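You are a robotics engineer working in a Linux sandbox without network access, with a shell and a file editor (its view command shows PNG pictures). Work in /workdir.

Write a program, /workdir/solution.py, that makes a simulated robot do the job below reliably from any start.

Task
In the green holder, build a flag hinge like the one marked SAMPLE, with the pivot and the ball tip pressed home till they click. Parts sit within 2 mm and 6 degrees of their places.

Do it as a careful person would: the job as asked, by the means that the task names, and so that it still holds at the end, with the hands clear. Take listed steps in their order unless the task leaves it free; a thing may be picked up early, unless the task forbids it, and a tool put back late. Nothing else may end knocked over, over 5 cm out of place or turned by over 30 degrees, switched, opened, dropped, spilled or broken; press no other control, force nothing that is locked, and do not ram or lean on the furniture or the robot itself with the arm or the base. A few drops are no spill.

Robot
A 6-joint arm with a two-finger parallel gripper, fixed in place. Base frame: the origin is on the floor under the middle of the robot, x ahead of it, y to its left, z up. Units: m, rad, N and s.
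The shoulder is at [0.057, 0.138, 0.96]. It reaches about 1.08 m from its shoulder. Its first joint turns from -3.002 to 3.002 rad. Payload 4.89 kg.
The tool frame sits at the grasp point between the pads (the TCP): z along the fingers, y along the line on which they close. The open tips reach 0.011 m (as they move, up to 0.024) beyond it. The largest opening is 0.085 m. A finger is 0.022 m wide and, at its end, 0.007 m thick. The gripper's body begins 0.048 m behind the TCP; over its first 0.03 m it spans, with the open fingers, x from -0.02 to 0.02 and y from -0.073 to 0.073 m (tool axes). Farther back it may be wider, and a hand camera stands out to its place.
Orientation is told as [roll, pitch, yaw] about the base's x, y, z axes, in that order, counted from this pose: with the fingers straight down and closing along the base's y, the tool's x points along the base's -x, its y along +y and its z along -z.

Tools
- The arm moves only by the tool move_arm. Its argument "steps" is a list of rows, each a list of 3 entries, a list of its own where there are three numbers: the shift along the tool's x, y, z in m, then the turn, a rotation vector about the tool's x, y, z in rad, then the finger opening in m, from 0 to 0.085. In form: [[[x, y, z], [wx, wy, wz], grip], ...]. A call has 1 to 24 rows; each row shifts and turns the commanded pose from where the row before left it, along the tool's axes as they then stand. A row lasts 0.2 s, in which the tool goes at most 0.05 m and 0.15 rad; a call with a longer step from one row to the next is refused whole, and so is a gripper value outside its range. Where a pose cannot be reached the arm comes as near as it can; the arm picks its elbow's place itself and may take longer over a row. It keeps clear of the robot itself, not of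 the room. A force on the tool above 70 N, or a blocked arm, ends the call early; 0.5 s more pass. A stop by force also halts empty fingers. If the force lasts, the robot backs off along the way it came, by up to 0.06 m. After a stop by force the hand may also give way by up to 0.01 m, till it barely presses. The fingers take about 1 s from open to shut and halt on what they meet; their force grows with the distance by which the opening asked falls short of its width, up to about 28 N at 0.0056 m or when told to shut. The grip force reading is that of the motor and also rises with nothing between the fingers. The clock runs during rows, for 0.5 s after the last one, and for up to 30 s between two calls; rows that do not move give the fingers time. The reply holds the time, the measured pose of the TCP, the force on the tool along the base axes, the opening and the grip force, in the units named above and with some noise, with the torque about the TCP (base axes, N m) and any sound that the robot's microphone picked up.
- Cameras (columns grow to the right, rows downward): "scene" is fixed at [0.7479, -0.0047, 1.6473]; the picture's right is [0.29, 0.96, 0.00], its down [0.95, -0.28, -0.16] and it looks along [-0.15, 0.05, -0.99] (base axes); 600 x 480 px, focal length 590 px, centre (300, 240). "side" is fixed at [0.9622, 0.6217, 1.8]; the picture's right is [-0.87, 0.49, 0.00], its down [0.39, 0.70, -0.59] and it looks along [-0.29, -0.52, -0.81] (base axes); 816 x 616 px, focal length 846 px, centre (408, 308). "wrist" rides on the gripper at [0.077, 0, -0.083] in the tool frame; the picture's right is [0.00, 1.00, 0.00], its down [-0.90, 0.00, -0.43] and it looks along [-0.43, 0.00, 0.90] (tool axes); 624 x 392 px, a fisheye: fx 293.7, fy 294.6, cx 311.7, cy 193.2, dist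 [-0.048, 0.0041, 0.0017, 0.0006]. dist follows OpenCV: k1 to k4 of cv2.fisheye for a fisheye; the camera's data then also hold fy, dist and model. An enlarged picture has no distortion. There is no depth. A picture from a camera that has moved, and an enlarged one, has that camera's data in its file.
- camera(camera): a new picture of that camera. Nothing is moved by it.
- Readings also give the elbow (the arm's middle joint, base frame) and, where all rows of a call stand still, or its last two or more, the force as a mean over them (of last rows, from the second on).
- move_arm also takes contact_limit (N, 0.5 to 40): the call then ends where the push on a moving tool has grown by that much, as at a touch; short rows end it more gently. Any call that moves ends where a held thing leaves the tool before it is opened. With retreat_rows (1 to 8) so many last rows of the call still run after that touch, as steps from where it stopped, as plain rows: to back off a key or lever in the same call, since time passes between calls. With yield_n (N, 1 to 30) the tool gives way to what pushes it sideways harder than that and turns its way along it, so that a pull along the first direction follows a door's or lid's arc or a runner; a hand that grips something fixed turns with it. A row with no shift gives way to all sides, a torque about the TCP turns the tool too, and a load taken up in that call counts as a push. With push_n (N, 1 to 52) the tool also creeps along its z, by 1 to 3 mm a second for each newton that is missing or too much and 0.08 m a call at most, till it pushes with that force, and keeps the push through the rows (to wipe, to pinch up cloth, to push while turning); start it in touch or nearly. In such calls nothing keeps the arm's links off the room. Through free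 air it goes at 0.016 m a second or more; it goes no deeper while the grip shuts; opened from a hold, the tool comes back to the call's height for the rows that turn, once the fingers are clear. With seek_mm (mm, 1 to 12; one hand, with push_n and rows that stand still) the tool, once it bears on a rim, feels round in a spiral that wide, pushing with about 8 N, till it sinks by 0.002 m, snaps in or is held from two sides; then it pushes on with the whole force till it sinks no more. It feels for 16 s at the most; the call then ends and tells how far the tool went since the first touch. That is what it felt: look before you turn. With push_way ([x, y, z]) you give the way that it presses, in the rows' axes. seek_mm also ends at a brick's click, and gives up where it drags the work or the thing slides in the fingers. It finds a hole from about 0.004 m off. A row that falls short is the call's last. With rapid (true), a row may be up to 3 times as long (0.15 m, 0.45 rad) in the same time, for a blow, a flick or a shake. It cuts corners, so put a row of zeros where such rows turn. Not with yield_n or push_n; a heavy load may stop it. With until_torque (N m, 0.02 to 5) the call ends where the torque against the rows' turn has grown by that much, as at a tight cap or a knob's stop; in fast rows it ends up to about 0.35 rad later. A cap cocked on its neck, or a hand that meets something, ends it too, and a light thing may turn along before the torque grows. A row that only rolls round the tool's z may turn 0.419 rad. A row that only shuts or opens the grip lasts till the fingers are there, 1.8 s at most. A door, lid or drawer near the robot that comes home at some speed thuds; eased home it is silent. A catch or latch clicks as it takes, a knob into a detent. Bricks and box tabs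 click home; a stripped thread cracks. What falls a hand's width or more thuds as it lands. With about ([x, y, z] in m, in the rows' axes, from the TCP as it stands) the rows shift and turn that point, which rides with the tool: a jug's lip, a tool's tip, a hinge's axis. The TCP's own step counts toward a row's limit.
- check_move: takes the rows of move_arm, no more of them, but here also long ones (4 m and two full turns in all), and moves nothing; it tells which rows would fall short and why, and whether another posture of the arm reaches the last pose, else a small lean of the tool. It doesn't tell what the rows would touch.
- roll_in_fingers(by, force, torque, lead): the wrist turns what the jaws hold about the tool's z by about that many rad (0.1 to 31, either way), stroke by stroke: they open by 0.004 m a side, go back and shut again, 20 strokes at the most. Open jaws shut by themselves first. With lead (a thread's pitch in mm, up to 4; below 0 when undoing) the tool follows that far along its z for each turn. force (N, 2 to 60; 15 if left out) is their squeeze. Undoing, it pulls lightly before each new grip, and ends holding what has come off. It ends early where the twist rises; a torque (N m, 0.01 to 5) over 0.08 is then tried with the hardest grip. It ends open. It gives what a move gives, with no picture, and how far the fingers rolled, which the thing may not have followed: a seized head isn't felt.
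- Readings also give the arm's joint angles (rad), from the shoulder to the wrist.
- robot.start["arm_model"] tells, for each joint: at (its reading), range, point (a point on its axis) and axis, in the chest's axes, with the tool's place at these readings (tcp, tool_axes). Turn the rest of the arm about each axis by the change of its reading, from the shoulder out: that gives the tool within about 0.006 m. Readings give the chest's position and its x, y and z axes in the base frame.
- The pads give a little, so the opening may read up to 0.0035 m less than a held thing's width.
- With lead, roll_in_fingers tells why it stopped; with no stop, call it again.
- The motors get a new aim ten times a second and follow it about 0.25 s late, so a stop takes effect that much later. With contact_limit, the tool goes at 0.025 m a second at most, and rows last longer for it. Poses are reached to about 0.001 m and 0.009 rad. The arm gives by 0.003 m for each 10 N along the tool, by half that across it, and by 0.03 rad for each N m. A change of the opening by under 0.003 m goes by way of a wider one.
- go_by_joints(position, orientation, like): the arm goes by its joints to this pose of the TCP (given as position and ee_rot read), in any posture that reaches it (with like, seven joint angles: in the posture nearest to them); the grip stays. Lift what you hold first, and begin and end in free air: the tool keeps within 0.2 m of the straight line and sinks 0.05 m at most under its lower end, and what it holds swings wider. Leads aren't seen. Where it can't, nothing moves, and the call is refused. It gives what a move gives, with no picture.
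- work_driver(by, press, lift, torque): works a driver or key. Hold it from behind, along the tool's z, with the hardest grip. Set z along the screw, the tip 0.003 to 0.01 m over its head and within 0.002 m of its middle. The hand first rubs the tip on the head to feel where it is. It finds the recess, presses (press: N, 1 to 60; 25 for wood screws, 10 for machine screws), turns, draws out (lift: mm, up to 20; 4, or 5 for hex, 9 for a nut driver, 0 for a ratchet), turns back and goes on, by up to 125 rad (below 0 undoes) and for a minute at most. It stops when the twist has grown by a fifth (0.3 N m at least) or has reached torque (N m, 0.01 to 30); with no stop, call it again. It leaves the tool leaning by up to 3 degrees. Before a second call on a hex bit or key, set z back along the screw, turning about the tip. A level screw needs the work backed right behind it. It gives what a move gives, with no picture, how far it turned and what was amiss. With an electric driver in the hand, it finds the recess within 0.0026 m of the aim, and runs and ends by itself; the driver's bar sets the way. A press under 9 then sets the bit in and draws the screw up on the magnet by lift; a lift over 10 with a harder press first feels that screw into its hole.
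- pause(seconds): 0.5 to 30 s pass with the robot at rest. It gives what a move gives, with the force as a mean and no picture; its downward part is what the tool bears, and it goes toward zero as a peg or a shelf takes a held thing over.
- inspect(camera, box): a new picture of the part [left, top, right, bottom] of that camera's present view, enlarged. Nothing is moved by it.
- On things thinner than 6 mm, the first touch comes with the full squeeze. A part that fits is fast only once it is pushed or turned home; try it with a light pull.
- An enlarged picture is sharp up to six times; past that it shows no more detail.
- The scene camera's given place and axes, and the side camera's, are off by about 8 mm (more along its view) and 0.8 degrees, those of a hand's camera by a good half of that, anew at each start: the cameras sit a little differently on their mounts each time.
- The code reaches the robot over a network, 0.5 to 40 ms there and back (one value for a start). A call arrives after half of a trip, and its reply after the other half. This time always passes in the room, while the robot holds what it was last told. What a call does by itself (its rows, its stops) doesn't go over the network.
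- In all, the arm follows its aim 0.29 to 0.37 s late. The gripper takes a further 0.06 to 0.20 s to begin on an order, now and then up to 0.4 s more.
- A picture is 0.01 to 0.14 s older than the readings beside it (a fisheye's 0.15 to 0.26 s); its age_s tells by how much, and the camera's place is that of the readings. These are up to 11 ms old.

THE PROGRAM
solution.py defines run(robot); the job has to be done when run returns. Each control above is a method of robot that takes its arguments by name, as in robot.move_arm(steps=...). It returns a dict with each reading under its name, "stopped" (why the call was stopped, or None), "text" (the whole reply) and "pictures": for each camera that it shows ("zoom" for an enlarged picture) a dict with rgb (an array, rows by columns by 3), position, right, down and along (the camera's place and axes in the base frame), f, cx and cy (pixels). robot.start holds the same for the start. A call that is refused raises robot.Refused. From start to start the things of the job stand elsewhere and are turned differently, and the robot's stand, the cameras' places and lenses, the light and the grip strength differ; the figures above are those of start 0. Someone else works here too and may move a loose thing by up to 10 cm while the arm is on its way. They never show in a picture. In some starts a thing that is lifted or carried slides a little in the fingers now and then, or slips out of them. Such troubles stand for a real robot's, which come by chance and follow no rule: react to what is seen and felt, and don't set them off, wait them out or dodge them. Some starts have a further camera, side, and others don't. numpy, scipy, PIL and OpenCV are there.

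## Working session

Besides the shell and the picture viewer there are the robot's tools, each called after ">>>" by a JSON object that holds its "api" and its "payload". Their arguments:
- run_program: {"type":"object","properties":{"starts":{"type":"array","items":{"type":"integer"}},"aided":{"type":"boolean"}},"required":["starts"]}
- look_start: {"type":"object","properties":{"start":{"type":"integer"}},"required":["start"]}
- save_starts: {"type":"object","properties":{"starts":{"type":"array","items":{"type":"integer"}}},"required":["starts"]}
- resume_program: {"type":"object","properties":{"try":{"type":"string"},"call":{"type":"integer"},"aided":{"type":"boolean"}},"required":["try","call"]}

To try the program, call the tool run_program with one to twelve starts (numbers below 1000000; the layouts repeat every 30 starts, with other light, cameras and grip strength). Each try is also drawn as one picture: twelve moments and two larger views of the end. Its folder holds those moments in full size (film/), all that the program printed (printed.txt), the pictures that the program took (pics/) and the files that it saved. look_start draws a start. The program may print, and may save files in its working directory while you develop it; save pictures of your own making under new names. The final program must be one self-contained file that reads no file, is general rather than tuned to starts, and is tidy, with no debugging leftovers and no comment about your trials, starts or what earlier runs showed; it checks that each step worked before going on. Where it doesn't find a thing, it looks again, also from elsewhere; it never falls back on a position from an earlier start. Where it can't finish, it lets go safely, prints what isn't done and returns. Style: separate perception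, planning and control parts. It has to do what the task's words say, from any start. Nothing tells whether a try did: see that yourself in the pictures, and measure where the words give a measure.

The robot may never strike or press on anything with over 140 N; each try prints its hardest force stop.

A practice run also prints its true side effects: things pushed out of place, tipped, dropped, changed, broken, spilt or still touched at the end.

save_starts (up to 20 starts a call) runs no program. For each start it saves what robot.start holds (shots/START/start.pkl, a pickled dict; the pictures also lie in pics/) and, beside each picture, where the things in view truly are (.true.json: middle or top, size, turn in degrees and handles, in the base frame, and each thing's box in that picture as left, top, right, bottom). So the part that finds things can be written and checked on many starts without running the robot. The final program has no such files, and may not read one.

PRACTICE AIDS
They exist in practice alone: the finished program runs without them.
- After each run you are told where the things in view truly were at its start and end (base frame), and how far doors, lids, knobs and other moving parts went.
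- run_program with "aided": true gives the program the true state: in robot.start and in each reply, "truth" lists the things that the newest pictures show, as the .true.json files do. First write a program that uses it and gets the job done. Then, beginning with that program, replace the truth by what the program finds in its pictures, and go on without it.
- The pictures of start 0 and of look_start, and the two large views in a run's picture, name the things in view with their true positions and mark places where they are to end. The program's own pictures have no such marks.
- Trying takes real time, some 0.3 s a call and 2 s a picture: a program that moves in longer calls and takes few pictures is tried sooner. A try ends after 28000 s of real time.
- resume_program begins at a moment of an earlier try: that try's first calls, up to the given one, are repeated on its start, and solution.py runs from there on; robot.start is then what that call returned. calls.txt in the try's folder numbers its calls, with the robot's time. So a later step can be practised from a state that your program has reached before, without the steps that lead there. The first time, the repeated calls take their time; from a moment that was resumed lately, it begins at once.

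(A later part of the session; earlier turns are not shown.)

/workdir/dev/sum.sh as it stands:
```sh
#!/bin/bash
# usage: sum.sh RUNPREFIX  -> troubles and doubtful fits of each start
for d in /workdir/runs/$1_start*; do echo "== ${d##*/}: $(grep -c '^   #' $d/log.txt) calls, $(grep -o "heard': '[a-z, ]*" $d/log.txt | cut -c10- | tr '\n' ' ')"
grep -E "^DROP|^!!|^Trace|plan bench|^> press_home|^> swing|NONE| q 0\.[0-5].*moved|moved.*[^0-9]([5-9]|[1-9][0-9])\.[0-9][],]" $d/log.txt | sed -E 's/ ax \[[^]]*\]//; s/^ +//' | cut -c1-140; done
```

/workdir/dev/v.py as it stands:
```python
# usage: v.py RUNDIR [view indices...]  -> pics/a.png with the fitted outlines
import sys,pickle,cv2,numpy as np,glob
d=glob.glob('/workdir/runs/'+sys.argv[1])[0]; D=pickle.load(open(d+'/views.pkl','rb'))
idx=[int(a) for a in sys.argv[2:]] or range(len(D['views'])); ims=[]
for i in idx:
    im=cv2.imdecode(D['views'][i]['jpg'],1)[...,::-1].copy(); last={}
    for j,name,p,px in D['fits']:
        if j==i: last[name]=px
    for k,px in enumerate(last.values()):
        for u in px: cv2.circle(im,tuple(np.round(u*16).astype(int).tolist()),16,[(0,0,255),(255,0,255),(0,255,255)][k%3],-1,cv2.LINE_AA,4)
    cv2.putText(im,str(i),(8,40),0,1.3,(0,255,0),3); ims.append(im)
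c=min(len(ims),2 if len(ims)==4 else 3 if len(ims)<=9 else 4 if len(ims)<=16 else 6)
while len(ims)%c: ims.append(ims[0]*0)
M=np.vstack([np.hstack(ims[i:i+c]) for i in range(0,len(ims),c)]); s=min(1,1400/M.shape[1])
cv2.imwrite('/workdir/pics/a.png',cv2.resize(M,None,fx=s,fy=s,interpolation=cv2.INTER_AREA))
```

>>> {"api": "run_program", "payload": {"starts": [6,7,8,9,10,13,15,16,17,18]}}

```text
start 6: the program ran to its end; ended at 463 s after 237 calls; force stops 0; side effects: none; picture: runs/019_start6/film.png
truly, at the start (base frame, m): short hinge wing middle [0.845, -0.3, 0.773], turned 21.0 degrees; brass washer middle [0.841, 0.245, 0.771], turned -91.0 degrees; black ball race middle [0.84, 0.199, 0.774], turned -91.0 degrees; brass washer middle [0.838, 0.153, 0.771], turned -91.0 degrees; long hinge wing middle [0.638, -0.02, 0.772], turned -132.0 degrees; stepped pivot middle [0.889, 0.233, 0.812], turned -91.0 degrees; ball tip middle [0.899, 0.162, 0.775], turned -118.0 degrees; parts board middle [0.77, -0.155, 0.768], turned -90.0 degrees
truly, at the end (base frame, m): short hinge wing middle [0.81, 0.016, 0.781], turned -90.0 degrees; brass washer middle [0.81, 0.035, 0.805], turned -105.0 degrees; black ball race middle [0.81, 0.035, 0.811], turned -91.0 degrees; brass washer middle [0.81, 0.035, 0.816], turned -97.0 degrees; long hinge wing middle [0.81, 0.069, 0.84], turned 91.0 degrees; stepped pivot middle [0.81, 0.035, 0.823], turned -105.0 degrees; ball tip middle [0.81, 0.035, 0.88], turned -121.0 degrees; parts board middle [0.862, 0.198, 0.772], turned -91.0 degrees; parts board middle [0.77, -0.155, 0.768], turned -90.0 degrees; raking hook middle [1.19, 0.179, 0.937], turned -87.0 degrees
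truly, parts that move: press ram slides from 0 (shut) to 86 (open) mm: -0 at the start, -0 to -0 on the way, -0 at the end; hinge's free leaf turns from 178 (shut) to 0 (open) degrees: -0 at the start, -0 to -0 on the way, -0 at the end; hinge's free leaf turns from 178 (shut) to 0 (open) degrees: -0 at the start, -0 to -0 on the way, -0 at the end
The hinge is built.

start 7: the program ran to its end; ended at 453 s after 227 calls; force stops 0; side effects: none; picture: runs/019_start7/film.png
truly, at the start (base frame, m): short hinge wing middle [0.676, -0.106, 0.773], turned -141.0 degrees; brass washer middle [0.843, 0.287, 0.771], turned -79.0 degrees; black ball race middle [0.851, 0.241, 0.774], turned -79.0 degrees; brass washer middle [0.86, 0.196, 0.771], turned -79.0 degrees; long hinge wing middle [0.777, 0.073, 0.772], turned 51.0 degrees; stepped pivot middle [0.893, 0.285, 0.812], turned -79.0 degrees; ball tip middle [0.898, 0.205, 0.775], turned 2.0 degrees
truly, at the end (base frame, m): short hinge wing middle [0.86, 0.066, 0.781], turned -90.0 degrees; brass washer middle [0.86, 0.085, 0.816], turned -85.0 degrees; black ball race middle [0.86, 0.085, 0.811], turned -98.0 degrees; brass washer middle [0.86, 0.085, 0.805], turned -76.0 degrees; long hinge wing middle [0.861, 0.119, 0.84], turned 89.0 degrees; stepped pivot middle [0.86, 0.085, 0.823], turned -98.0 degrees; ball tip middle [0.86, 0.085, 0.88], turned -7.0 degrees; parts board middle [0.873, 0.245, 0.772], turned -79.0 degrees; parts board middle [0.82, -0.105, 0.768], turned -90.0 degrees; raking hook middle [1.24, 0.229, 0.937], turned -87.0 degrees
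The hinge is built.

start 8: the program ran to its end; ended at 473 s after 238 calls; force stops 0; side effects: none; picture: runs/019_start8/film.png
truly, at the start (base frame, m): short hinge wing middle [0.899, -0.146, 0.773], turned -71.0 degrees; brass washer middle [0.751, 0.204, 0.771], turned -116.0 degrees; black ball race middle [0.731, 0.163, 0.774], turned -116.0 degrees; brass washer middle [0.711, 0.121, 0.771], turned -116.0 degrees; long hinge wing middle [0.766, -0.07, 0.772], turned 121.0 degrees; stepped pivot middle [0.79, 0.173, 0.812], turned -116.0 degrees; ball tip middle [0.752, 0.109, 0.775], turned -82.0 degrees; parts board middle [0.82, -0.205, 0.768], turned -90.0 degrees
truly, at the end (base frame, m): short hinge wing middle [0.86, -0.034, 0.781], turned -90.0 degrees; brass washer middle [0.86, -0.015, 0.805], turned -120.0 degrees; black ball race middle [0.86, -0.015, 0.811], turned -124.0 degrees; brass washer middle [0.86, -0.015, 0.816], turned -121.0 degrees; long hinge wing middle [0.861, 0.019, 0.84], turned 89.0 degrees; stepped pivot middle [0.86, -0.015, 0.823], turned -124.0 degrees; ball tip middle [0.86, -0.015, 0.88], turned -90.0 degrees; parts board middle [0.751, 0.153, 0.772], turned -116.0 degrees; parts board middle [0.82, -0.205, 0.768], turned -90.0 degrees; raking hook middle [1.24, 0.129, 0.937], turned -87.0 degrees
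The hinge is built.

start 9: the program ran to its end; ended at 706 s after 325 calls; force stops 0; side effects: none; picture: runs/019_start9/film.png
truly, at the start (base frame, m): short hinge wing middle [0.642, -0.267, 0.783], turned -145.0 degrees; brass washer middle [0.694, 0.137, 0.771], turned -70.0 degrees; black ball race middle [0.71, 0.094, 0.774], turned -70.0 degrees; brass washer middle [0.725, 0.051, 0.771], turned -70.0 degrees; long hinge wing middle [0.817, -0.178, 0.772], turned 171.0 degrees; stepped pivot middle [0.744, 0.144, 0.812], turned -70.0 degrees; ball tip middle [0.782, 0.056, 0.775], turned -81.0 degrees; parts board middle [0.73, 0.101, 0.772], turned -70.0 degrees; parts board middle [0.686, -0.212, 0.768], turned -94.0 degrees
truly, at the end (base frame, m): short hinge wing middle [0.81, -0.034, 0.781], turned -91.0 degrees; brass washer middle [0.81, -0.015, 0.805], turned -71.0 degrees; black ball race middle [0.81, -0.015, 0.811], turned -81.0 degrees; brass washer middle [0.81, -0.015, 0.816], turned -74.0 degrees; long hinge wing middle [0.81, 0.019, 0.84], turned 91.0 degrees; stepped pivot middle [0.81, -0.015, 0.823], turned -81.0 degrees; ball tip middle [0.81, -0.015, 0.88], turned -58.0 degrees; parts board middle [0.73, 0.101, 0.772], turned -70.0 degrees; parts board middle [0.686, -0.212, 0.768], turned -94.0 degrees; raking hook middle [1.19, 0.129, 0.937], turned -87.0 degrees
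truly, parts that move: press ram slides from 0 (shut) to 86 (open) mm: -0 at the start, -0 to -0 on the way, -0 at the end; hinge's free leaf turns from 178 (shut) to 0 (open) degrees: -0 at the start, -0 to -0 on the way, -0 at the end; hinge's free leaf turns from 178 (shut) to 0 (open) degrees: -0 at the start, -0 to -0 on the way, -0 at the end; hinge's free leaf turns from 178 (shut) to 0 (open) degrees: -0 at the start, -0 to -0 on the way, -0 at the end
The hinge is built.

start 10: the program ran to its end; ended at 457 s after 229 calls; force stops 0; side effects: none; picture: runs/019_start10/film.png
truly, at the start (base frame, m): short hinge wing middle [0.734, -0.032, 0.773], turned -108.0 degrees; brass washer middle [0.875, 0.388, 0.771], turned -107.0 degrees; black ball race middle [0.862, 0.344, 0.774], turned -107.0 degrees; brass washer middle [0.848, 0.3, 0.771], turned -107.0 degrees; long hinge wing middle [0.746, 0.091, 0.772], turned 159.0 degrees; stepped pivot middle [0.919, 0.363, 0.812], turned -107.0 degrees; ball tip middle [0.909, 0.315, 0.775], turned -170.0 degrees
truly, at the end (base frame, m): short hinge wing middle [0.91, 0.116, 0.781], turned -90.0 degrees; brass washer middle [0.911, 0.135, 0.805], turned -107.0 degrees; black ball race middle [0.911, 0.135, 0.811], turned -110.0 degrees; brass washer middle [0.91, 0.135, 0.816], turned -104.0 degrees; long hinge wing middle [0.91, 0.169, 0.84], turned 91.0 degrees; stepped pivot middle [0.91, 0.135, 0.823], turned -126.0 degrees; ball tip middle [0.91, 0.135, 0.88], turned 167.0 degrees; parts board middle [0.883, 0.338, 0.772], turned -107.0 degrees; parts board middle [0.87, -0.055, 0.768], turned -90.0 degrees; raking hook middle [1.29, 0.279, 0.937], turned -87.0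 degrees
The hinge is built.

start 13: the program ran to its end; ended at 489 s after 232 calls; force stops 0; side effects: none; picture: runs/019_start13/film.png
truly, at the start (base frame, m): short hinge wing middle [0.823, -0.071, 0.783], turned 66.0 degrees; brass washer middle [0.798, 0.265, 0.771], turned -88.0 degrees; black ball race middle [0.799, 0.219, 0.774], turned -88.0 degrees; brass washer middle [0.801, 0.173, 0.771], turned -88.0 degrees; long hinge wing middle [0.962, -0.125, 0.772], turned 84.0 degrees; stepped pivot middle [0.847, 0.256, 0.812], turned -88.0 degrees; ball tip middle [0.849, 0.191, 0.775], turned -88.0 degrees; parts board middle [0.848, -0.039, 0.768], turned -97.0 degrees
truly, at the end (base frame, m): short hinge wing middle [0.96, 0.066, 0.781], turned -90.0 degrees; brass washer middle [0.96, 0.085, 0.816], turned -112.0 degrees; black ball race middle [0.96, 0.085, 0.811], turned -127.0 degrees; brass washer middle [0.96, 0.085, 0.805], turned -75.0 degrees; long hinge wing middle [0.96, 0.119, 0.84], turned 90.0 degrees; stepped pivot middle [0.96, 0.085, 0.823], turned -105.0 degrees; ball tip middle [0.96, 0.085, 0.88], turned -124.0 degrees; parts board middle [0.821, 0.22, 0.772], turned -88.0 degrees; parts board middle [0.848, -0.039, 0.768], turned -97.0 degrees; raking hook middle [1.34, 0.229, 0.937], turned -87.0 degrees
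The hinge is built.

start 15: the program ran to its end; ended at 697 s after 320 calls; force stops 0; side effects: none; picture: runs/019_start15/film.png
truly, at the start (base frame, m): short hinge wing middle [0.626, -0.029, 0.783], turned 1.0 degrees; brass washer middle [0.685, 0.267, 0.771], turned -61.0 degrees; black ball race middle [0.707, 0.226, 0.774], turned -61.0 degrees; brass washer middle [0.729, 0.186, 0.771], turned -61.0 degrees; long hinge wing middle [0.748, -0.15, 0.772], turned 28.0 degrees; stepped pivot middle [0.733, 0.281, 0.812], turned -61.0 degrees; ball tip middle [0.764, 0.224, 0.775], turned -61.0 degrees
truly, at the end (base frame, m): short hinge wing middle [0.81, 0.116, 0.781], turned -90.0 degrees; brass washer middle [0.81, 0.135, 0.805], turned -90.0 degrees; black ball race middle [0.81, 0.135, 0.811], turned -60.0 degrees; brass washer middle [0.81, 0.134, 0.816], turned -70.0 degrees; long hinge wing middle [0.81, 0.169, 0.84], turned 90.0 degrees; stepped pivot middle [0.81, 0.135, 0.823], turned -75.0 degrees; ball tip middle [0.81, 0.135, 0.88], turned -70.0 degrees; parts board middle [0.726, 0.237, 0.772], turned -61.0 degrees; parts board middle [0.665, -0.014, 0.768], turned -106.0 degrees; raking hook middle [1.19, 0.279, 0.937], turned -87.0 degrees
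truly, parts that move: hinge's free leaf turns from 178 (shut) to 0 (open) degrees: -0 at the start, -0 to -0 on the way, -0 at the end
The hinge is built.

start 16: the program ran to its end; ended at 436 s after 224 calls; force stops 0; side effects: none; picture: runs/019_start16/film.png
truly, at the start (base frame, m): short hinge wing middle [0.772, -0.117, 0.773], turned -147.0 degrees; brass washer middle [0.869, 0.129, 0.771], turned -91.0 degrees; black ball race middle [0.868, 0.083, 0.774], turned -91.0 degrees; brass washer middle [0.868, 0.037, 0.771], turned -91.0 degrees; long hinge wing middle [0.887, -0.176, 0.776], turned -72.0 degrees; stepped pivot middle [0.918, 0.117, 0.812], turned -91.0 degrees; ball tip middle [0.903, 0.061, 0.775], turned -71.0 degrees
truly, at the end (base frame, m): short hinge wing middle [0.86, -0.084, 0.781], turned -90.0 degrees; brass washer middle [0.86, -0.065, 0.816], turned -100.0 degrees; black ball race middle [0.86, -0.065, 0.811], turned -104.0 degrees; brass washer middle [0.86, -0.065, 0.805], turned -96.0 degrees; long hinge wing middle [0.86, -0.031, 0.84], turned 90.0 degrees; stepped pivot middle [0.86, -0.065, 0.823], turned -99.0 degrees; ball tip middle [0.86, -0.065, 0.88], turned -77.0 degrees; parts board middle [0.89, 0.082, 0.772], turned -91.0 degrees; parts board middle [0.82, -0.255, 0.768], turned -90.0 degrees; raking hook middle [1.24, 0.079, 0.937], turned -87.0 degrees
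truly, parts that move: press ram slides from 0 (shut) to 86 (open) mm: -0 at the start, -0 to -0 on the way, -0 at the end
The hinge is built.

start 17: the program ran to its end; ended at 441 s after 217 calls; force stops 0; side effects: none; picture: runs/019_start17/film.png
truly, at the start (base frame, m): short hinge wing middle [0.759, -0.157, 0.773], turned 133.0 degrees; brass washer middle [0.729, 0.152, 0.771], turned -63.0 degrees; black ball race middle [0.75, 0.111, 0.774], turned -63.0 degrees; brass washer middle [0.771, 0.07, 0.771], turned -63.0 degrees; long hinge wing middle [0.819, -0.038, 0.772], turned 134.0 degrees; stepped pivot middle [0.778, 0.165, 0.812], turned -63.0 degrees; ball tip middle [0.807, 0.107, 0.775], turned -63.0 degrees
truly, at the end (base frame, m): short hinge wing middle [0.91, -0.034, 0.781], turned -90.0 degrees; brass washer middle [0.91, -0.015, 0.816], turned -83.0 degrees; black ball race middle [0.91, -0.015, 0.811], turned -76.0 degrees; brass washer middle [0.91, -0.015, 0.805], turned -77.0 degrees; long hinge wing middle [0.911, 0.019, 0.84], turned 89.0 degrees; stepped pivot middle [0.91, -0.015, 0.823], turned -74.0 degrees; ball tip middle [0.91, -0.015, 0.88], turned -73.0 degrees; parts board middle [0.77, 0.121, 0.772], turned -63.0 degrees; parts board middle [0.87, -0.205, 0.768], turned -90.0 degrees; raking hook middle [1.29, 0.129, 0.937], turned -87.0 degrees
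truly, parts that move: press ram slides from 0 (shut) to 86 (open) mm: -0 at the start, -0 to -0 on the way, -0 at the end
The hinge is built.

start 18: the program ran to its end; ended at 480 s after 239 calls; force stops 0; side effects: none; picture: runs/019_start18/film.png
truly, at the start (base frame, m): short hinge wing middle [0.715, -0.211, 0.773], turned 71.0 degrees; brass washer middle [0.778, 0.142, 0.771], turned -91.0 degrees; black ball race middle [0.777, 0.096, 0.774], turned -91.0 degrees; brass washer middle [0.776, 0.05, 0.771], turned -91.0 degrees; long hinge wing middle [0.836, -0.367, 0.772], turned 37.0 degrees; stepped pivot middle [0.827, 0.13, 0.812], turned -91.0 degrees; ball tip middle [0.826, 0.095, 0.775], turned 138.0 degrees
truly, at the end (base frame, m): short hinge wing middle [0.86, -0.084, 0.781], turned -90.0 degrees; brass washer middle [0.86, -0.065, 0.805], turned -107.0 degrees; black ball race middle [0.861, -0.065, 0.811], turned -97.0 degrees; brass washer middle [0.861, -0.065, 0.816], turned -97.0 degrees; long hinge wing middle [0.86, -0.031, 0.84], turned 90.0 degrees; stepped pivot middle [0.86, -0.065, 0.823], turned -101.0 degrees; ball tip middle [0.86, -0.064, 0.88], turned 120.0 degrees; parts board middle [0.799, 0.095, 0.772], turned -91.0 degrees; parts board middle [0.82, -0.255, 0.768], turned -90.0 degrees; raking hook middle [1.24, 0.079, 0.937], turned -87.0 degrees
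truly, parts that move: press ram slides from 0 (shut) to 86 (open) mm: -0 at the start, -0 to -0 on the way, -0 at the end; hinge's free leaf turns from 178 (shut) to 0 (open) degrees: -0 at the start, -0 to -0 on the way, -0 at the end
The hinge is built.
```

```bash
cd /workdir; dev/sum.sh 019
```

```text
== 019_start10: 229 calls, snap snap 
== 019_start13: 232 calls, snap snap 
== 019_start15: 320 calls, snap snap 
!! the arm was stopped on its way: stopped in row 8: the held thing left the tool; the commanded pose is now the measured one
find_over [46, 47] NONE long wing [809.6, 134.2, 818.2] yaw 126.4 q 0.15 moved [-0.3, -0.4, 0.0] 36deg
plan bench cost 2.00 snug True tool z [0.22, 0.51, -0.83] y [-0.89, -0.25, -0.39] 5.8s
plan bench cost 2.67 snug True tool z [0.19, 0.5, -0.85] y [-0.91, -0.25, -0.34] 2.8s
!! the arm was stopped on its way: stopped in row 19: the held thing left the tool; the commanded pose is now the measured one
find_over [60, 61] NONE long wing [810.5, 134.2, 818.4] yaw 94.3 q 0.15 moved [0.6, -0.4, 0.3] 21deg
== 019_start16: 224 calls, snap snap 
== 019_start17: 217 calls, snap snap 
find_again [25]  washer [771.4, 72.0, 765.3] yaw -48.9 q 0.77 moved [0.8, 1.5, -5.0] 0deg
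find_again [32, 33]  ball race [749.4, 111.8, 772.1] yaw -62.2 q 0.82 moved [-1.6, 1.7, 5.2] 1deg
== 019_start18: 239 calls, snap snap 
== 019_start6: 237 calls, snap snap 
find_again [31]  washer [839.5, 153.1, 765.2] yaw -106.1 q 0.93 moved [1.0, 0.1, -5.0] 0deg
== 019_start7: 227 calls, snap snap 
== 019_start8: 238 calls, snap snap 
== 019_start9: 325 calls, snap snap 
!! the arm was stopped on its way: stopped in row 8: the held thing left the tool; the commanded pose is now the measured one
find_over [47, 48] NONE long wing [810.2, -14.7, 818.1] yaw 136.1 q 0.16 moved [0.2, 0.3, -0.7] 46deg
plan bench cost 0.00 snug False tool z [0.0, 0.0, -1.0] y [0.51, 0.86, 0.01] 9.5s
plan bench cost 2.67 snug True tool z [0.09, -0.53, -0.85] y [0.66, 0.66, -0.34] 3.8s
plan bench cost 3.20 snug True tool z [-0.03, -0.38, -0.93] y [0.68, 0.68, -0.3] 3.6s
!! the arm was stopped on its way: stopped in row 18: the held thing left the tool; the commanded pose is now the measured one
find_over [65, 66] NONE long wing [810.2, -14.6, 818.7] yaw 136.5 q 0.15 moved [0.1, 0.4, -0.1] 46deg
```

>>> {"api": "run_program", "payload": {"starts": [19,20,22,23,24,25,26,27,28,29,41,32]}}

```text
start 19: the program ran to its end; ended at 469 s after 223 calls; force stops 0; side effects: none; picture: runs/020_start19/film.png
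truly, at the start (base frame, m): short hinge wing middle [0.84, -0.266, 0.783], turned 119.0 degrees; brass washer middle [0.973, 0.145, 0.771], turned -122.0 degrees; black ball race middle [0.949, 0.106, 0.774], turned -122.0 degrees; brass washer middle [0.924, 0.067, 0.771], turned -122.0 degrees; long hinge wing middle [0.823, -0.101, 0.772], turned -117.0 degrees; stepped pivot middle [1.009, 0.109, 0.812], turned -122.0 degrees; ball tip middle [0.974, 0.054, 0.775], turned -122.0 degrees
truly, at the end (base frame, m): short hinge wing middle [0.91, -0.034, 0.781], turned -90.0 degrees; brass washer middle [0.91, -0.016, 0.816], turned -138.0 degrees; black ball race middle [0.91, -0.015, 0.811], turned -150.0 degrees; brass washer middle [0.91, -0.015, 0.805], turned -117.0 degrees; long hinge wing middle [0.91, 0.019, 0.84], turned 90.0 degrees; stepped pivot middle [0.91, -0.015, 0.823], turned -134.0 degrees; ball tip middle [0.91, -0.015, 0.88], turned -113.0 degrees; parts board middle [0.967, 0.094, 0.772], turned -122.0 degrees; parts board middle [0.872, -0.253, 0.768], turned -83.0 degrees; raking hook middle [1.29, 0.129, 0.937], turned -87.0 degrees
truly, parts that move: press ram slides from 0 (shut) to 86 (open) mm: -0 at the start, -0 to -0 on the way, -0 at the end; hinge's free leaf turns from 178 (shut) to 0 (open) degrees: -0 at the start, -0 to -0 on the way, -0 at the end
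The hinge is built.

start 20: the program ran to its end; ended at 750 s after 320 calls; force stops 0; side effects: none; picture: runs/020_start20/film.png
truly, at the start (base frame, m): short hinge wing middle [0.894, -0.146, 0.773], turned 77.0 degrees; brass washer middle [0.793, 0.143, 0.771], turned -119.0 degrees; black ball race middle [0.771, 0.103, 0.774], turned -119.0 degrees; brass washer middle [0.748, 0.063, 0.771], turned -119.0 degrees; long hinge wing middle [0.712, -0.231, 0.772], turned 127.0 degrees; stepped pivot middle [0.83, 0.109, 0.812], turned -119.0 degrees; ball tip middle [0.806, 0.08, 0.775], turned -93.0 degrees
truly, at the end (base frame, m): short hinge wing middle [0.86, -0.034, 0.781], turned -90.0 degrees; brass washer middle [0.86, -0.016, 0.816], turned -128.0 degrees; black ball race middle [0.86, -0.015, 0.811], turned -121.0 degrees; brass washer middle [0.86, -0.015, 0.805], turned -143.0 degrees; long hinge wing middle [0.86, 0.019, 0.84], turned 90.0 degrees; stepped pivot middle [0.86, -0.015, 0.823], turned -135.0 degrees; ball tip middle [0.86, -0.015, 0.88], turned -99.0 degrees; parts board middle [0.79, 0.092, 0.772], turned -119.0 degrees; parts board middle [0.82, -0.205, 0.768], turned -90.0 degrees; raking hook middle [1.24, 0.129, 0.937], turned -87.0 degrees
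truly, parts that move: press ram slides from 0 (shut) to 86 (open) mm: -0 at the start, -0 to -0 on the way, -0 at the end
The hinge is built.

start 22: the program ran to its end; ended at 612 s after 263 calls; force stops 0; side effects: none; picture: runs/020_start22/film.png
truly, at the start (base frame, m): short hinge wing middle [0.81, -0.328, 0.773], turned -148.0 degrees; brass washer middle [0.868, 0.164, 0.771], turned -87.0 degrees; black ball race middle [0.871, 0.118, 0.774], turned -87.0 degrees; brass washer middle [0.873, 0.072, 0.771], turned -87.0 degrees; long hinge wing middle [0.704, -0.131, 0.772], turned 43.0 degrees; stepped pivot middle [0.918, 0.155, 0.812], turned -87.0 degrees; ball tip middle [0.921, 0.091, 0.775], turned -87.0 degrees
truly, at the end (base frame, m): short hinge wing middle [0.86, -0.035, 0.781], turned -90.0 degrees; brass washer middle [0.86, -0.015, 0.805], turned -67.0 degrees; black ball race middle [0.86, -0.015, 0.811], turned -106.0 degrees; brass washer middle [0.86, -0.016, 0.816], turned -90.0 degrees; long hinge wing middle [0.86, 0.019, 0.84], turned 89.0 degrees; stepped pivot middle [0.86, -0.015, 0.823], turned -92.0 degrees; ball tip middle [0.86, -0.015, 0.88], turned -92.0 degrees; parts board middle [0.893, 0.119, 0.772], turned -87.0 degrees; parts board middle [0.82, -0.205, 0.768], turned -90.0 degrees; raking hook middle [1.24, 0.129, 0.937], turned -87.0 degrees
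truly, parts that move: press ram slides from 0 (shut) to 86 (open) mm: -0 at the start, -0 to -0 on the way, -0 at the end; hinge's free leaf turns from 178 (shut) to 0 (open) degrees: -0 at the start, -0 to -0 on the way, -0 at the end
The hinge is built.

start 23: the program ran to its end; ended at 502 s after 243 calls; force stops 0; side effects: none; picture: runs/020_start23/film.png
truly, at the start (base frame, m): short hinge wing middle [0.764, -0.206, 0.773], turned 68.0 degrees; brass washer middle [0.903, 0.164, 0.771], turned -109.0 degrees; black ball race middle [0.889, 0.12, 0.774], turned -109.0 degrees; brass washer middle [0.874, 0.076, 0.771], turned -109.0 degrees; long hinge wing middle [0.943, -0.288, 0.772], turned 73.0 degrees; stepped pivot middle [0.946, 0.138, 0.812], turned -109.0 degrees; ball tip middle [0.943, 0.104, 0.775], turned 1.0 degrees; parts board middle [0.909, 0.113, 0.772], turned -109.0 degrees
truly, at the end (base frame, m): short hinge wing middle [0.91, -0.084, 0.781], turned -90.0 degrees; brass washer middle [0.91, -0.065, 0.805], turned -138.0 degrees; black ball race middle [0.91, -0.065, 0.811], turned -108.0 degrees; brass washer middle [0.91, -0.065, 0.816], turned -119.0 degrees; long hinge wing middle [0.91, -0.031, 0.84], turned 90.0 degrees; stepped pivot middle [0.91, -0.065, 0.823], turned -120.0 degrees; ball tip middle [0.91, -0.065, 0.88], turned -9.0 degrees; parts board middle [0.909, 0.113, 0.772], turned -109.0 degrees; parts board middle [0.87, -0.255, 0.768], turned -90.0 degrees; raking hook middle [1.29, 0.079, 0.937], turned -87.0 degrees
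truly, parts that move: press ram slides from 0 (shut) to 86 (open) mm: -0 at the start, -0 to -0 on the way, -0 at the end; hinge's free leaf turns from 178 (shut) to 0 (open) degrees: -0 at the start, -0 to -0 on the way, -0 at the end
The hinge is built.

start 24: the program ran to its end; ended at 665 s after 295 calls; force stops 0; side effects: none; picture: runs/020_start24/film.png
truly, at the start (base frame, m): short hinge wing middle [0.895, -0.344, 0.773], turned -162.0 degrees; brass washer middle [0.796, 0.219, 0.771], turned -119.0 degrees; black ball race middle [0.774, 0.178, 0.774], turned -119.0 degrees; brass washer middle [0.751, 0.138, 0.771], turned -119.0 degrees; long hinge wing middle [0.941, -0.216, 0.772], turned -114.0 degrees; stepped pivot middle [0.833, 0.185, 0.812], turned -119.0 degrees; ball tip middle [0.802, 0.128, 0.775], turned -119.0 degrees
truly, at the end (base frame, m): short hinge wing middle [0.91, -0.034, 0.781], turned -90.0 degrees; brass washer middle [0.91, -0.015, 0.816], turned -135.0 degrees; black ball race middle [0.91, -0.015, 0.811], turned -161.0 degrees; brass washer middle [0.91, -0.015, 0.805], turned -124.0 degrees; long hinge wing middle [0.91, 0.019, 0.84], turned 90.0 degrees; stepped pivot middle [0.91, -0.015, 0.823], turned -130.0 degrees; ball tip middle [0.91, -0.015, 0.88], turned -132.0 degrees; parts board middle [0.793, 0.168, 0.772], turned -119.0 degrees; parts board middle [0.869, -0.205, 0.768], turned -89.0 degrees; raking hook middle [1.29, 0.129, 0.937], turned -87.0 degrees
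truly, parts that move: press ram slides from 0 (shut) to 86 (open) mm: -0 at the start, -0 to -0 on the way, -0 at the end; hinge's free leaf turns from 178 (shut) to 0 (open) degrees: -0 at the start, -0 to -0 on the way, -0 at the end; hinge's free leaf turns from 178 (shut) to 0 (open) degrees: -0 at the start, -0 to -0 on the way, -0 at the end; hinge's free leaf turns from 178 (shut) to 0 (open) degrees: -0 at the start, -0 to -0 on the way, -0 at the end
The hinge is built.

start 25: the program ran to its end; ended at 474 s after 221 calls; force stops 0; side effects: none; picture: runs/020_start25/film.png
truly, at the start (base frame, m): short hinge wing middle [0.889, -0.241, 0.773], turned -65.0 degrees; brass washer middle [0.736, 0.256, 0.771], turned -98.0 degrees; black ball race middle [0.73, 0.21, 0.774], turned -98.0 degrees; brass washer middle [0.723, 0.164, 0.771], turned -98.0 degrees; long hinge wing middle [0.784, 0.01, 0.772], turned -48.0 degrees; stepped pivot middle [0.783, 0.238, 0.812], turned -98.0 degrees; ball tip middle [0.78, 0.149, 0.775], turned 95.0 degrees; parts board middle [0.751, 0.207, 0.772], turned -98.0 degrees
truly, at the end (base frame, m): short hinge wing middle [0.91, 0.066, 0.781], turned -90.0 degrees; brass washer middle [0.91, 0.084, 0.805], turned -106.0 degrees; black ball race middle [0.91, 0.084, 0.811], turned -106.0 degrees; brass washer middle [0.91, 0.084, 0.816], turned -106.0 degrees; long hinge wing middle [0.91, 0.119, 0.84], turned 90.0 degrees; stepped pivot middle [0.91, 0.085, 0.823], turned -107.0 degrees; ball tip middle [0.91, 0.085, 0.88], turned 88.0 degrees; parts board middle [0.751, 0.207, 0.772], turned -98.0 degrees; parts board middle [0.87, -0.105, 0.768], turned -90.0 degrees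; raking hook middle [1.29, 0.229, 0.937], turned -87.0 degrees
truly, parts that move: press ram slides from 0 (shut) to 86 (open) mm: -0 at the start, -0 to -0 on the way, -0 at the end; hinge's free leaf turns from 178 (shut) to 0 (open) degrees: -0 at the start, -0 to -0 on the way, -0 at the end
The hinge is built.

start 26: the program ran to its end; ended at 467 s after 226 calls; force stops 0; side effects: none; picture: runs/020_start26/film.png
truly, at the start (base frame, m): short hinge wing middle [0.725, -0.025, 0.783], turned -41.0 degrees; brass washer middle [0.905, 0.23, 0.771], turned -78.0 degrees; black ball race middle [0.915, 0.185, 0.774], turned -78.0 degrees; brass washer middle [0.925, 0.14, 0.771], turned -78.0 degrees; long hinge wing middle [0.785, -0.248, 0.772], turned -22.0 degrees; stepped pivot middle [0.956, 0.23, 0.812], turned -78.0 degrees; ball tip middle [0.984, 0.149, 0.775], turned 123.0 degrees; parts board middle [0.771, -0.04, 0.768], turned -77.0 degrees
truly, at the end (base frame, m): short hinge wing middle [0.86, 0.016, 0.781], turned -90.0 degrees; brass washer middle [0.86, 0.035, 0.816], turned -107.0 degrees; black ball race middle [0.86, 0.034, 0.811], turned -86.0 degrees; brass washer middle [0.86, 0.034, 0.805], turned -105.0 degrees; long hinge wing middle [0.86, 0.069, 0.84], turned 90.0 degrees; stepped pivot middle [0.86, 0.035, 0.823], turned -89.0 degrees; ball tip middle [0.86, 0.035, 0.88], turned 133.0 degrees; parts board middle [0.771, -0.04, 0.768], turned -77.0 degrees; parts board middle [0.937, 0.19, 0.772], turned -78.0 degrees; raking hook middle [1.24, 0.179, 0.937], turned -87.0 degrees
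truly, parts that move: press ram slides from 0 (shut) to 86 (open) mm: -0 at the start, -0 to -0 on the way, -0 at the end; hinge's free leaf turns from 178 (shut) to 0 (open) degrees: -0 at the start, -0 to -0 on the way, -0 at the end
The hinge is built.

start 27: the program ran to its end; ended at 479 s after 228 calls; force stops 0; side effects: none; picture: runs/020_start27/film.png
truly, at the start (base frame, m): short hinge wing middle [0.885, -0.166, 0.773], turned 27.0 degrees; brass washer middle [0.698, 0.125, 0.771], turned -72.0 degrees; black ball race middle [0.712, 0.081, 0.774], turned -72.0 degrees; brass washer middle [0.726, 0.038, 0.771], turned -72.0 degrees; long hinge wing middle [0.714, -0.139, 0.772], turned 124.0 degrees; stepped pivot middle [0.748, 0.13, 0.812], turned -72.0 degrees; ball tip middle [0.761, 0.077, 0.775], turned 93.0 degrees
truly, at the end (base frame, m): short hinge wing middle [0.86, -0.084, 0.781], turned -90.0 degrees; brass washer middle [0.86, -0.065, 0.816], turned -75.0 degrees; black ball race middle [0.86, -0.066, 0.811], turned -75.0 degrees; brass washer middle [0.86, -0.065, 0.805], turned -80.0 degrees; long hinge wing middle [0.86, -0.031, 0.84], turned 89.0 degrees; stepped pivot middle [0.86, -0.065, 0.823], turned -93.0 degrees; ball tip middle [0.86, -0.065, 0.88], turned 89.0 degrees; parts board middle [0.733, 0.088, 0.772], turned -72.0 degrees; parts board middle [0.82, -0.255, 0.768], turned -90.0 degrees; raking hook middle [1.24, 0.079, 0.937], turned -87.0 degrees
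The hinge is built.

start 28: the program ran to its end; ended at 504 s after 240 calls; force stops 0; side effects: none; picture: runs/020_start28/film.png
truly, at the start (base frame, m): short hinge wing middle [0.695, -0.072, 0.773], turned -100.0 degrees; brass washer middle [0.812, 0.281, 0.771], turned -119.0 degrees; black ball race middle [0.79, 0.24, 0.774], turned -119.0 degrees; brass washer middle [0.768, 0.2, 0.771], turned -119.0 degrees; long hinge wing middle [0.901, -0.108, 0.772], turned -66.0 degrees; stepped pivot middle [0.85, 0.247, 0.812], turned -119.0 degrees; ball tip middle [0.833, 0.22, 0.775], turned -119.0 degrees; parts board middle [0.82, -0.105, 0.768], turned -90.0 degrees
truly, at the end (base frame, m): short hinge wing middle [0.86, 0.066, 0.781], turned -90.0 degrees; brass washer middle [0.86, 0.084, 0.816], turned -150.0 degrees; black ball race middle [0.86, 0.084, 0.811], turned -136.0 degrees; brass washer middle [0.86, 0.084, 0.805], turned -134.0 degrees; long hinge wing middle [0.86, 0.119, 0.84], turned 90.0 degrees; stepped pivot middle [0.86, 0.085, 0.823], turned -130.0 degrees; ball tip middle [0.86, 0.085, 0.88], turned -123.0 degrees; parts board middle [0.809, 0.23, 0.772], turned -119.0 degrees; parts board middle [0.82, -0.105, 0.768], turned -90.0 degrees; raking hook middle [1.24, 0.229, 0.937], turned -87.0 degrees
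truly, parts that move: press ram slides from 0 (shut) to 86 (open) mm: -0 at the start, -0 to -0 on the way, -0 at the end
The hinge is built.

start 29: the program ran to its end; ended at 502 s after 238 calls; force stops 0; side effects: none; picture: runs/020_start29/film.png
truly, at the start (base frame, m): short hinge wing middle [0.854, -0.161, 0.773], turned -44.0 degrees; brass washer middle [0.757, 0.236, 0.771], turned -125.0 degrees; black ball race middle [0.731, 0.198, 0.774], turned -125.0 degrees; brass washer middle [0.705, 0.161, 0.771], turned -125.0 degrees; long hinge wing middle [0.675, -0.152, 0.772], turned 40.0 degrees; stepped pivot middle [0.791, 0.199, 0.812], turned -125.0 degrees; ball tip middle [0.741, 0.122, 0.775], turned -23.0 degrees; parts board middle [0.77, -0.205, 0.768], turned -90.0 degrees
truly, at the end (base frame, m): short hinge wing middle [0.81, -0.034, 0.781], turned -90.0 degrees; brass washer middle [0.81, -0.016, 0.805], turned -140.0 degrees; black ball race middle [0.81, -0.016, 0.811], turned -135.0 degrees; brass washer middle [0.81, -0.016, 0.816], turned -128.0 degrees; long hinge wing middle [0.81, 0.019, 0.84], turned 89.0 degrees; stepped pivot middle [0.81, -0.015, 0.823], turned -135.0 degrees; ball tip middle [0.81, -0.015, 0.88], turned -34.0 degrees; parts board middle [0.749, 0.186, 0.772], turned -125.0 degrees; parts board middle [0.77, -0.205, 0.768], turned -90.0 degrees; raking hook middle [1.19, 0.129, 0.937], turned -87.0 degrees
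The hinge is built.

start 41: the program ran to its end; ended at 525 s after 245 calls; force stops 0; side effects: none; picture: runs/020_start41/film.png
truly, at the start (base frame, m): short hinge wing middle [0.708, -0.184, 0.773], turned -18.0 degrees; brass washer middle [0.755, 0.163, 0.771], turned -99.0 degrees; black ball race middle [0.748, 0.117, 0.774], turned -99.0 degrees; brass washer middle [0.74, 0.072, 0.771], turned -99.0 degrees; long hinge wing middle [0.794, -0.103, 0.756], turned 103.0 degrees; stepped pivot middle [0.802, 0.144, 0.812], turned -99.0 degrees; ball tip middle [0.781, 0.117, 0.775], turned -96.0 degrees; parts board middle [0.82, -0.255, 0.768], turned -90.0 degrees; parts board middle [0.769, 0.114, 0.772], turned -99.0 degrees
truly, at the end (base frame, m): short hinge wing middle [0.86, -0.084, 0.781], turned -90.0 degrees; brass washer middle [0.86, -0.065, 0.816], turned -113.0 degrees; black ball race middle [0.86, -0.065, 0.811], turned -150.0 degrees; brass washer middle [0.86, -0.065, 0.805], turned -106.0 degrees; long hinge wing middle [0.86, -0.031, 0.84], turned 90.0 degrees; stepped pivot middle [0.86, -0.065, 0.823], turned -117.0 degrees; ball tip middle [0.86, -0.065, 0.88], turned -106.0 degrees; parts board middle [0.769, 0.114, 0.772], turned -99.0 degrees; parts board middle [0.82, -0.255, 0.768], turned -90.0 degrees; raking hook middle [1.24, 0.079, 0.937], turned -87.0 degrees
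truly, parts that move: press ram slides from 0 (shut) to 86 (open) mm: -0 at the start, -0 to -0 on the way, -0 at the end
The hinge is built.

start 32: the program ran to its end; ended at 556 s after 253 calls; force stops 0; side effects: none; picture: runs/020_start32/film.png
truly, at the start (base frame, m): short hinge wing middle [0.654, -0.136, 0.757], turned 91.0 degrees; brass washer middle [0.752, 0.095, 0.771], turned -126.0 degrees; black ball race middle [0.725, 0.057, 0.774], turned -126.0 degrees; brass washer middle [0.698, 0.02, 0.771], turned -126.0 degrees; long hinge wing middle [0.783, -0.311, 0.772], turned 45.0 degrees; stepped pivot middle [0.785, 0.057, 0.812], turned -126.0 degrees; ball tip middle [0.747, 0.004, 0.775], turned -126.0 degrees
truly, at the end (base frame, m): short hinge wing middle [0.86, -0.034, 0.781], turned -90.0 degrees; brass washer middle [0.86, -0.015, 0.816], turned -136.0 degrees; black ball race middle [0.86, -0.015, 0.811], turned -129.0 degrees; brass washer middle [0.86, -0.015, 0.805], turned -120.0 degrees; long hinge wing middle [0.86, 0.019, 0.84], turned 90.0 degrees; stepped pivot middle [0.86, -0.015, 0.823], turned -135.0 degrees; ball tip middle [0.86, -0.015, 0.88], turned -138.0 degrees; parts board middle [0.742, 0.044, 0.772], turned -126.0 degrees; parts board middle [0.736, -0.166, 0.768], turned -114.0 degrees; raking hook middle [1.24, 0.129, 0.937], turned -87.0 degrees
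truly, parts that move: press ram slides from 0 (shut) to 86 (open) mm: -0 at the start, -0 to -0 on the way, -0 at the end; hinge's free leaf turns from 178 (shut) to 0 (open) degrees: -0 at the start, -0 to -0 on the way, -0 at the end
The hinge is built.
```

```bash
cd /workdir; dev/sum.sh 020
```

```text
== 020_start19: 223 calls, snap snap 
== 020_start20: 320 calls, snap snap 
!! the arm was stopped on its way: stopped in row 22: the held thing left the tool; the commanded pose is now the measured one
find_over [16, 17] NONE short wing [864.5, -15.8, 760.5] yaw -89.6 q 0.25 moved [4.3, -0.4, 2.7] 24deg
plan bench cost 1.45 snug True tool z [0.45, -0.1, -0.89] y [0.87, -0.18, 0.46] 15.9s
plan bench cost 1.45 snug True tool z [0.43, -0.2, -0.88] y [0.87, -0.17, 0.46] 6.3s
!! the arm was stopped on its way: stopped in row 14: the held thing left the tool; the commanded pose is now the measured one
find_over [63, 64] NONE long wing [860.7, -15.5, 817.0] yaw 133.4 q 0.14 moved [0.5, -0.2, -0.8] 43deg
find_again [70]  long wing [778.9, -159.9, 757.8] yaw 113.0 q 0.84 moved [0.8, -2.4, -5.4] 1deg
== 020_start22: 263 calls, snap snap 
!! the arm was stopped on its way: stopped in row 8: the held thing left the tool; the commanded pose is now the measured one
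find_over [16, 17] NONE short wing [864.3, -14.3, 760.2] yaw -89.5 q 0.25 moved [4.5, 1.0, 2.1] 24deg
!! no free way for the arm
find_over [37, 38] NONE washer [859.7, -15.4, 800.9] yaw -90.2 q 0.60 moved [-0.2, -0.1, -3.2] 2deg
== 020_start23: 243 calls, snap snap 
== 020_start24: 295 calls, snap snap 
find_again [19]  washer [796.1, 218.7, 765.9] yaw -111.3 q 0.91 moved [0.5, 0.4, -5.1] 5deg
!! the arm was stopped on its way: stopped in row 9: the held thing left the tool; the commanded pose is now the measured one
find_over [46, 47] NONE long wing [910.2, -11.9, 822.7] yaw 93.8 q 0.16 moved [0.3, 3.3, 5.1] 22deg
plan bench cost 2.67 snug True tool z [0.21, -0.49, -0.85] y [0.49, 0.8, -0.34] 2.6s
plan bench cost 2.67 snug True tool z [0.21, -0.49, -0.85] y [0.49, 0.8, -0.34] 2.0s
find_again [57, 58] NONE long wing [1005.7, -195.6, 759.8] yaw -121.4 q 0.33 moved [0.2, 0.2, 0.7] 0deg
== 020_start25: 221 calls, snap snap 
find_again [31]  washer [724.1, 164.8, 765.6] yaw -112.0 q 0.98 moved [0.7, 0.7, -5.0] 0deg
== 020_start26: 226 calls, snap snap 
== 020_start27: 228 calls, snap snap 
== 020_start28: 240 calls, snap snap 
== 020_start29: 238 calls, snap snap 
find_again [27]  washer [704.8, 158.7, 767.4] yaw -109.6 q 0.95 moved [-0.0, -2.5, -5.0] 2deg
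== 020_start32: 253 calls, snap snap 
plan bench cost 1.78 snug True tool z [-0.25, 0.37, -0.89] y [0.01, -0.92, -0.39] 9.2s
find_again [13]  short wing [676.0, -154.0, 758.3] yaw 90.4 q 0.83 moved [45.0, 1.0, -3.0] 179deg
find_again [14]  short wing [676.4, -154.1, 759.1] yaw 90.4 q 0.87 moved [45.4, 0.8, -2.2] 180deg
plan bench cost 2.67 snug True tool z [0.34, 0.28, -0.9] y [-0.01, 0.96, 0.3] 10.2s
== 020_start41: 245 calls, snap snap 
plan bench cost 2.67 snug True tool z [-0.3, 0.27, -0.91] y [0.22, -0.91, -0.34] 2.8s
plan bench cost 2.67 snug True tool z [-0.31, 0.27, -0.91] y [0.21, -0.91, -0.34] 2.9s
```

```bash
cd /workdir; grep -B12 -A12 "^!! no free way" runs/020_start22/log.txt | cut -c1-170; grep -B8 -A6 "57, 58" runs/020_start24/log.txt | cut -c1-170; python dev/v.py 020_start24 57 58
```

```text
> approach washer [867.5, 163.3, 770.7] ax [-0.001, -0.0, 1.0] yaw -100.0 q 0.87
      plan goal cost 0.00 snug False tool z [0.0, 0.0, -1.0] y [-0.77, 0.64, -0.0] 3.4s
   #107 t284.7 [11]  p[867.7, 162.5, 876.9] F[0.09, -0.19, 0.03] w0.0515 g0.0  
   #108 view 35 rss 263
> check_surroundings
      find_again [35]  parts board [892.7, 118.7, 750.1] ax [0.002, 0.002, 1.0] yaw -86.6 q 0.96 moved [0.5, 0.1, -0.0] 0deg
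      find_again [35]  ball race [871.1, 117.7, 769.2] ax [0.002, 0.0, 1.0] yaw -84.4 q 0.95 moved [1.2, 0.3, -1.7] 0deg
      find_again [35]  washer [874.4, 70.9, 766.5] ax [-0.001, 0.0, 1.0] yaw -82.2 q 0.83 moved [1.6, -0.7, -3.9] 1deg
      find_again [35]  washer [868.8, 164.7, 767.0] ax [-0.0, -0.001, 1.0] yaw -100.6 q 0.77 moved [1.3, 1.3, -3.7] 1deg
      find_again [35]  ball tip [922.0, 90.3, 759.6] ax [0.003, -0.001, 1.0] yaw -90.4 q 0.87 moved [1.2, -0.2, -0.6] 0deg
   #109 view 36 rss 263
      find_again [36]  washer [868.3, 164.3, 768.5] ax [0.001, 0.001, 1.0] yaw -100.0 q 0.97 moved [0.9, 0.9, -2.2] 0deg
!! no free way for the arm
Mishap: no free way for the arm.
> take_bearings
> clear_hand
   #110 t289.4 [4]  p[867.7, 162.5, 876.9] F[-0.01, 0.09, 0.05] w0.0617 g0.0  
   #111 t291.1 [5]  p[867.7, 162.6, 907.8] F[-0.03, -0.06, -0.23] w0.0617 g0.1  
> review
   #112 t293.7 [9]  p[835.8, -34.7, 945.0] F[-0.07, -0.21, 0.05] w0.0617 g0.1  
   #113 view 37 rss 263
   #114 t298.3 [18]  p[835.0, 4.7, 943.9] F[-0.1, -0.2, 0.4] w0.0617 g0.1  
   #115 view 38 rss 263
      find_over [37, 38] NONE washer [859.7, -15.4, 800.9] ax [-0.024, -0.012, 1.0] yaw -90.2 q 0.60 moved [-0.2, -0.1, -3.2] 2deg
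< review 5s
   #210 view 56 rss 271
> check_surroundings
      find_again [56]  long wing [1005.2, -195.6, 759.5] ax [-0.853, 0.521, -0.005] yaw -121.4 q 0.74 moved [-0.2, -0.7, -0.3] 1deg
   #211 view 57 rss 271
      find_again [57]  long wing [1005.5, -195.8, 759.1] ax [-0.853, 0.522, 0.001] yaw -121.4 q 0.91 moved [0.1, -0.8, -0.7] 0deg
      plan bench cost 2.67 snug True tool z [0.21, -0.49, -0.85] y [0.49, 0.8, -0.34] 2.0s
   #212 t495.2 [6]  p[967.4, -150.0, 813.9] F[0.3, -0.06, -0.01] w0.0446 g0.0  
   #213 view 58 rss 271
      find_again [57, 58] NONE long wing [1005.7, -195.6, 759.8] ax [-0.854, 0.52, 0.002] yaw -121.4 q 0.33 moved [0.2, 0.2, 0.7] 0deg
      find_again [58]  long wing [1006.0, -195.7, 760.2] ax [-0.854, 0.52, 0.0] yaw -121.4 q 0.91 moved [0.5, 0.1, 1.1] 0deg
< approach 11s
> pick_up long wing [1006.0, -195.7, 760.2] ax [-0.854, 0.52, 0.0] yaw -121.4 q 0.66
   #214 t500.1 [4]  p[969.8, -153.0, 804.5] F[0.14, -0.05, 0.05] w0.0246 g0.1  
   #215 t501.6 [4]  p[968.9, -153.6, 807.2] F[0.02, -0.14, 0.04] w0.0246 g0.0  
   #216 t504.8 [13] push_n=5 p[974.4, -166.7, 783.7] F[0.06, -0.08, 0.0] w0.0246 g0.0  
```

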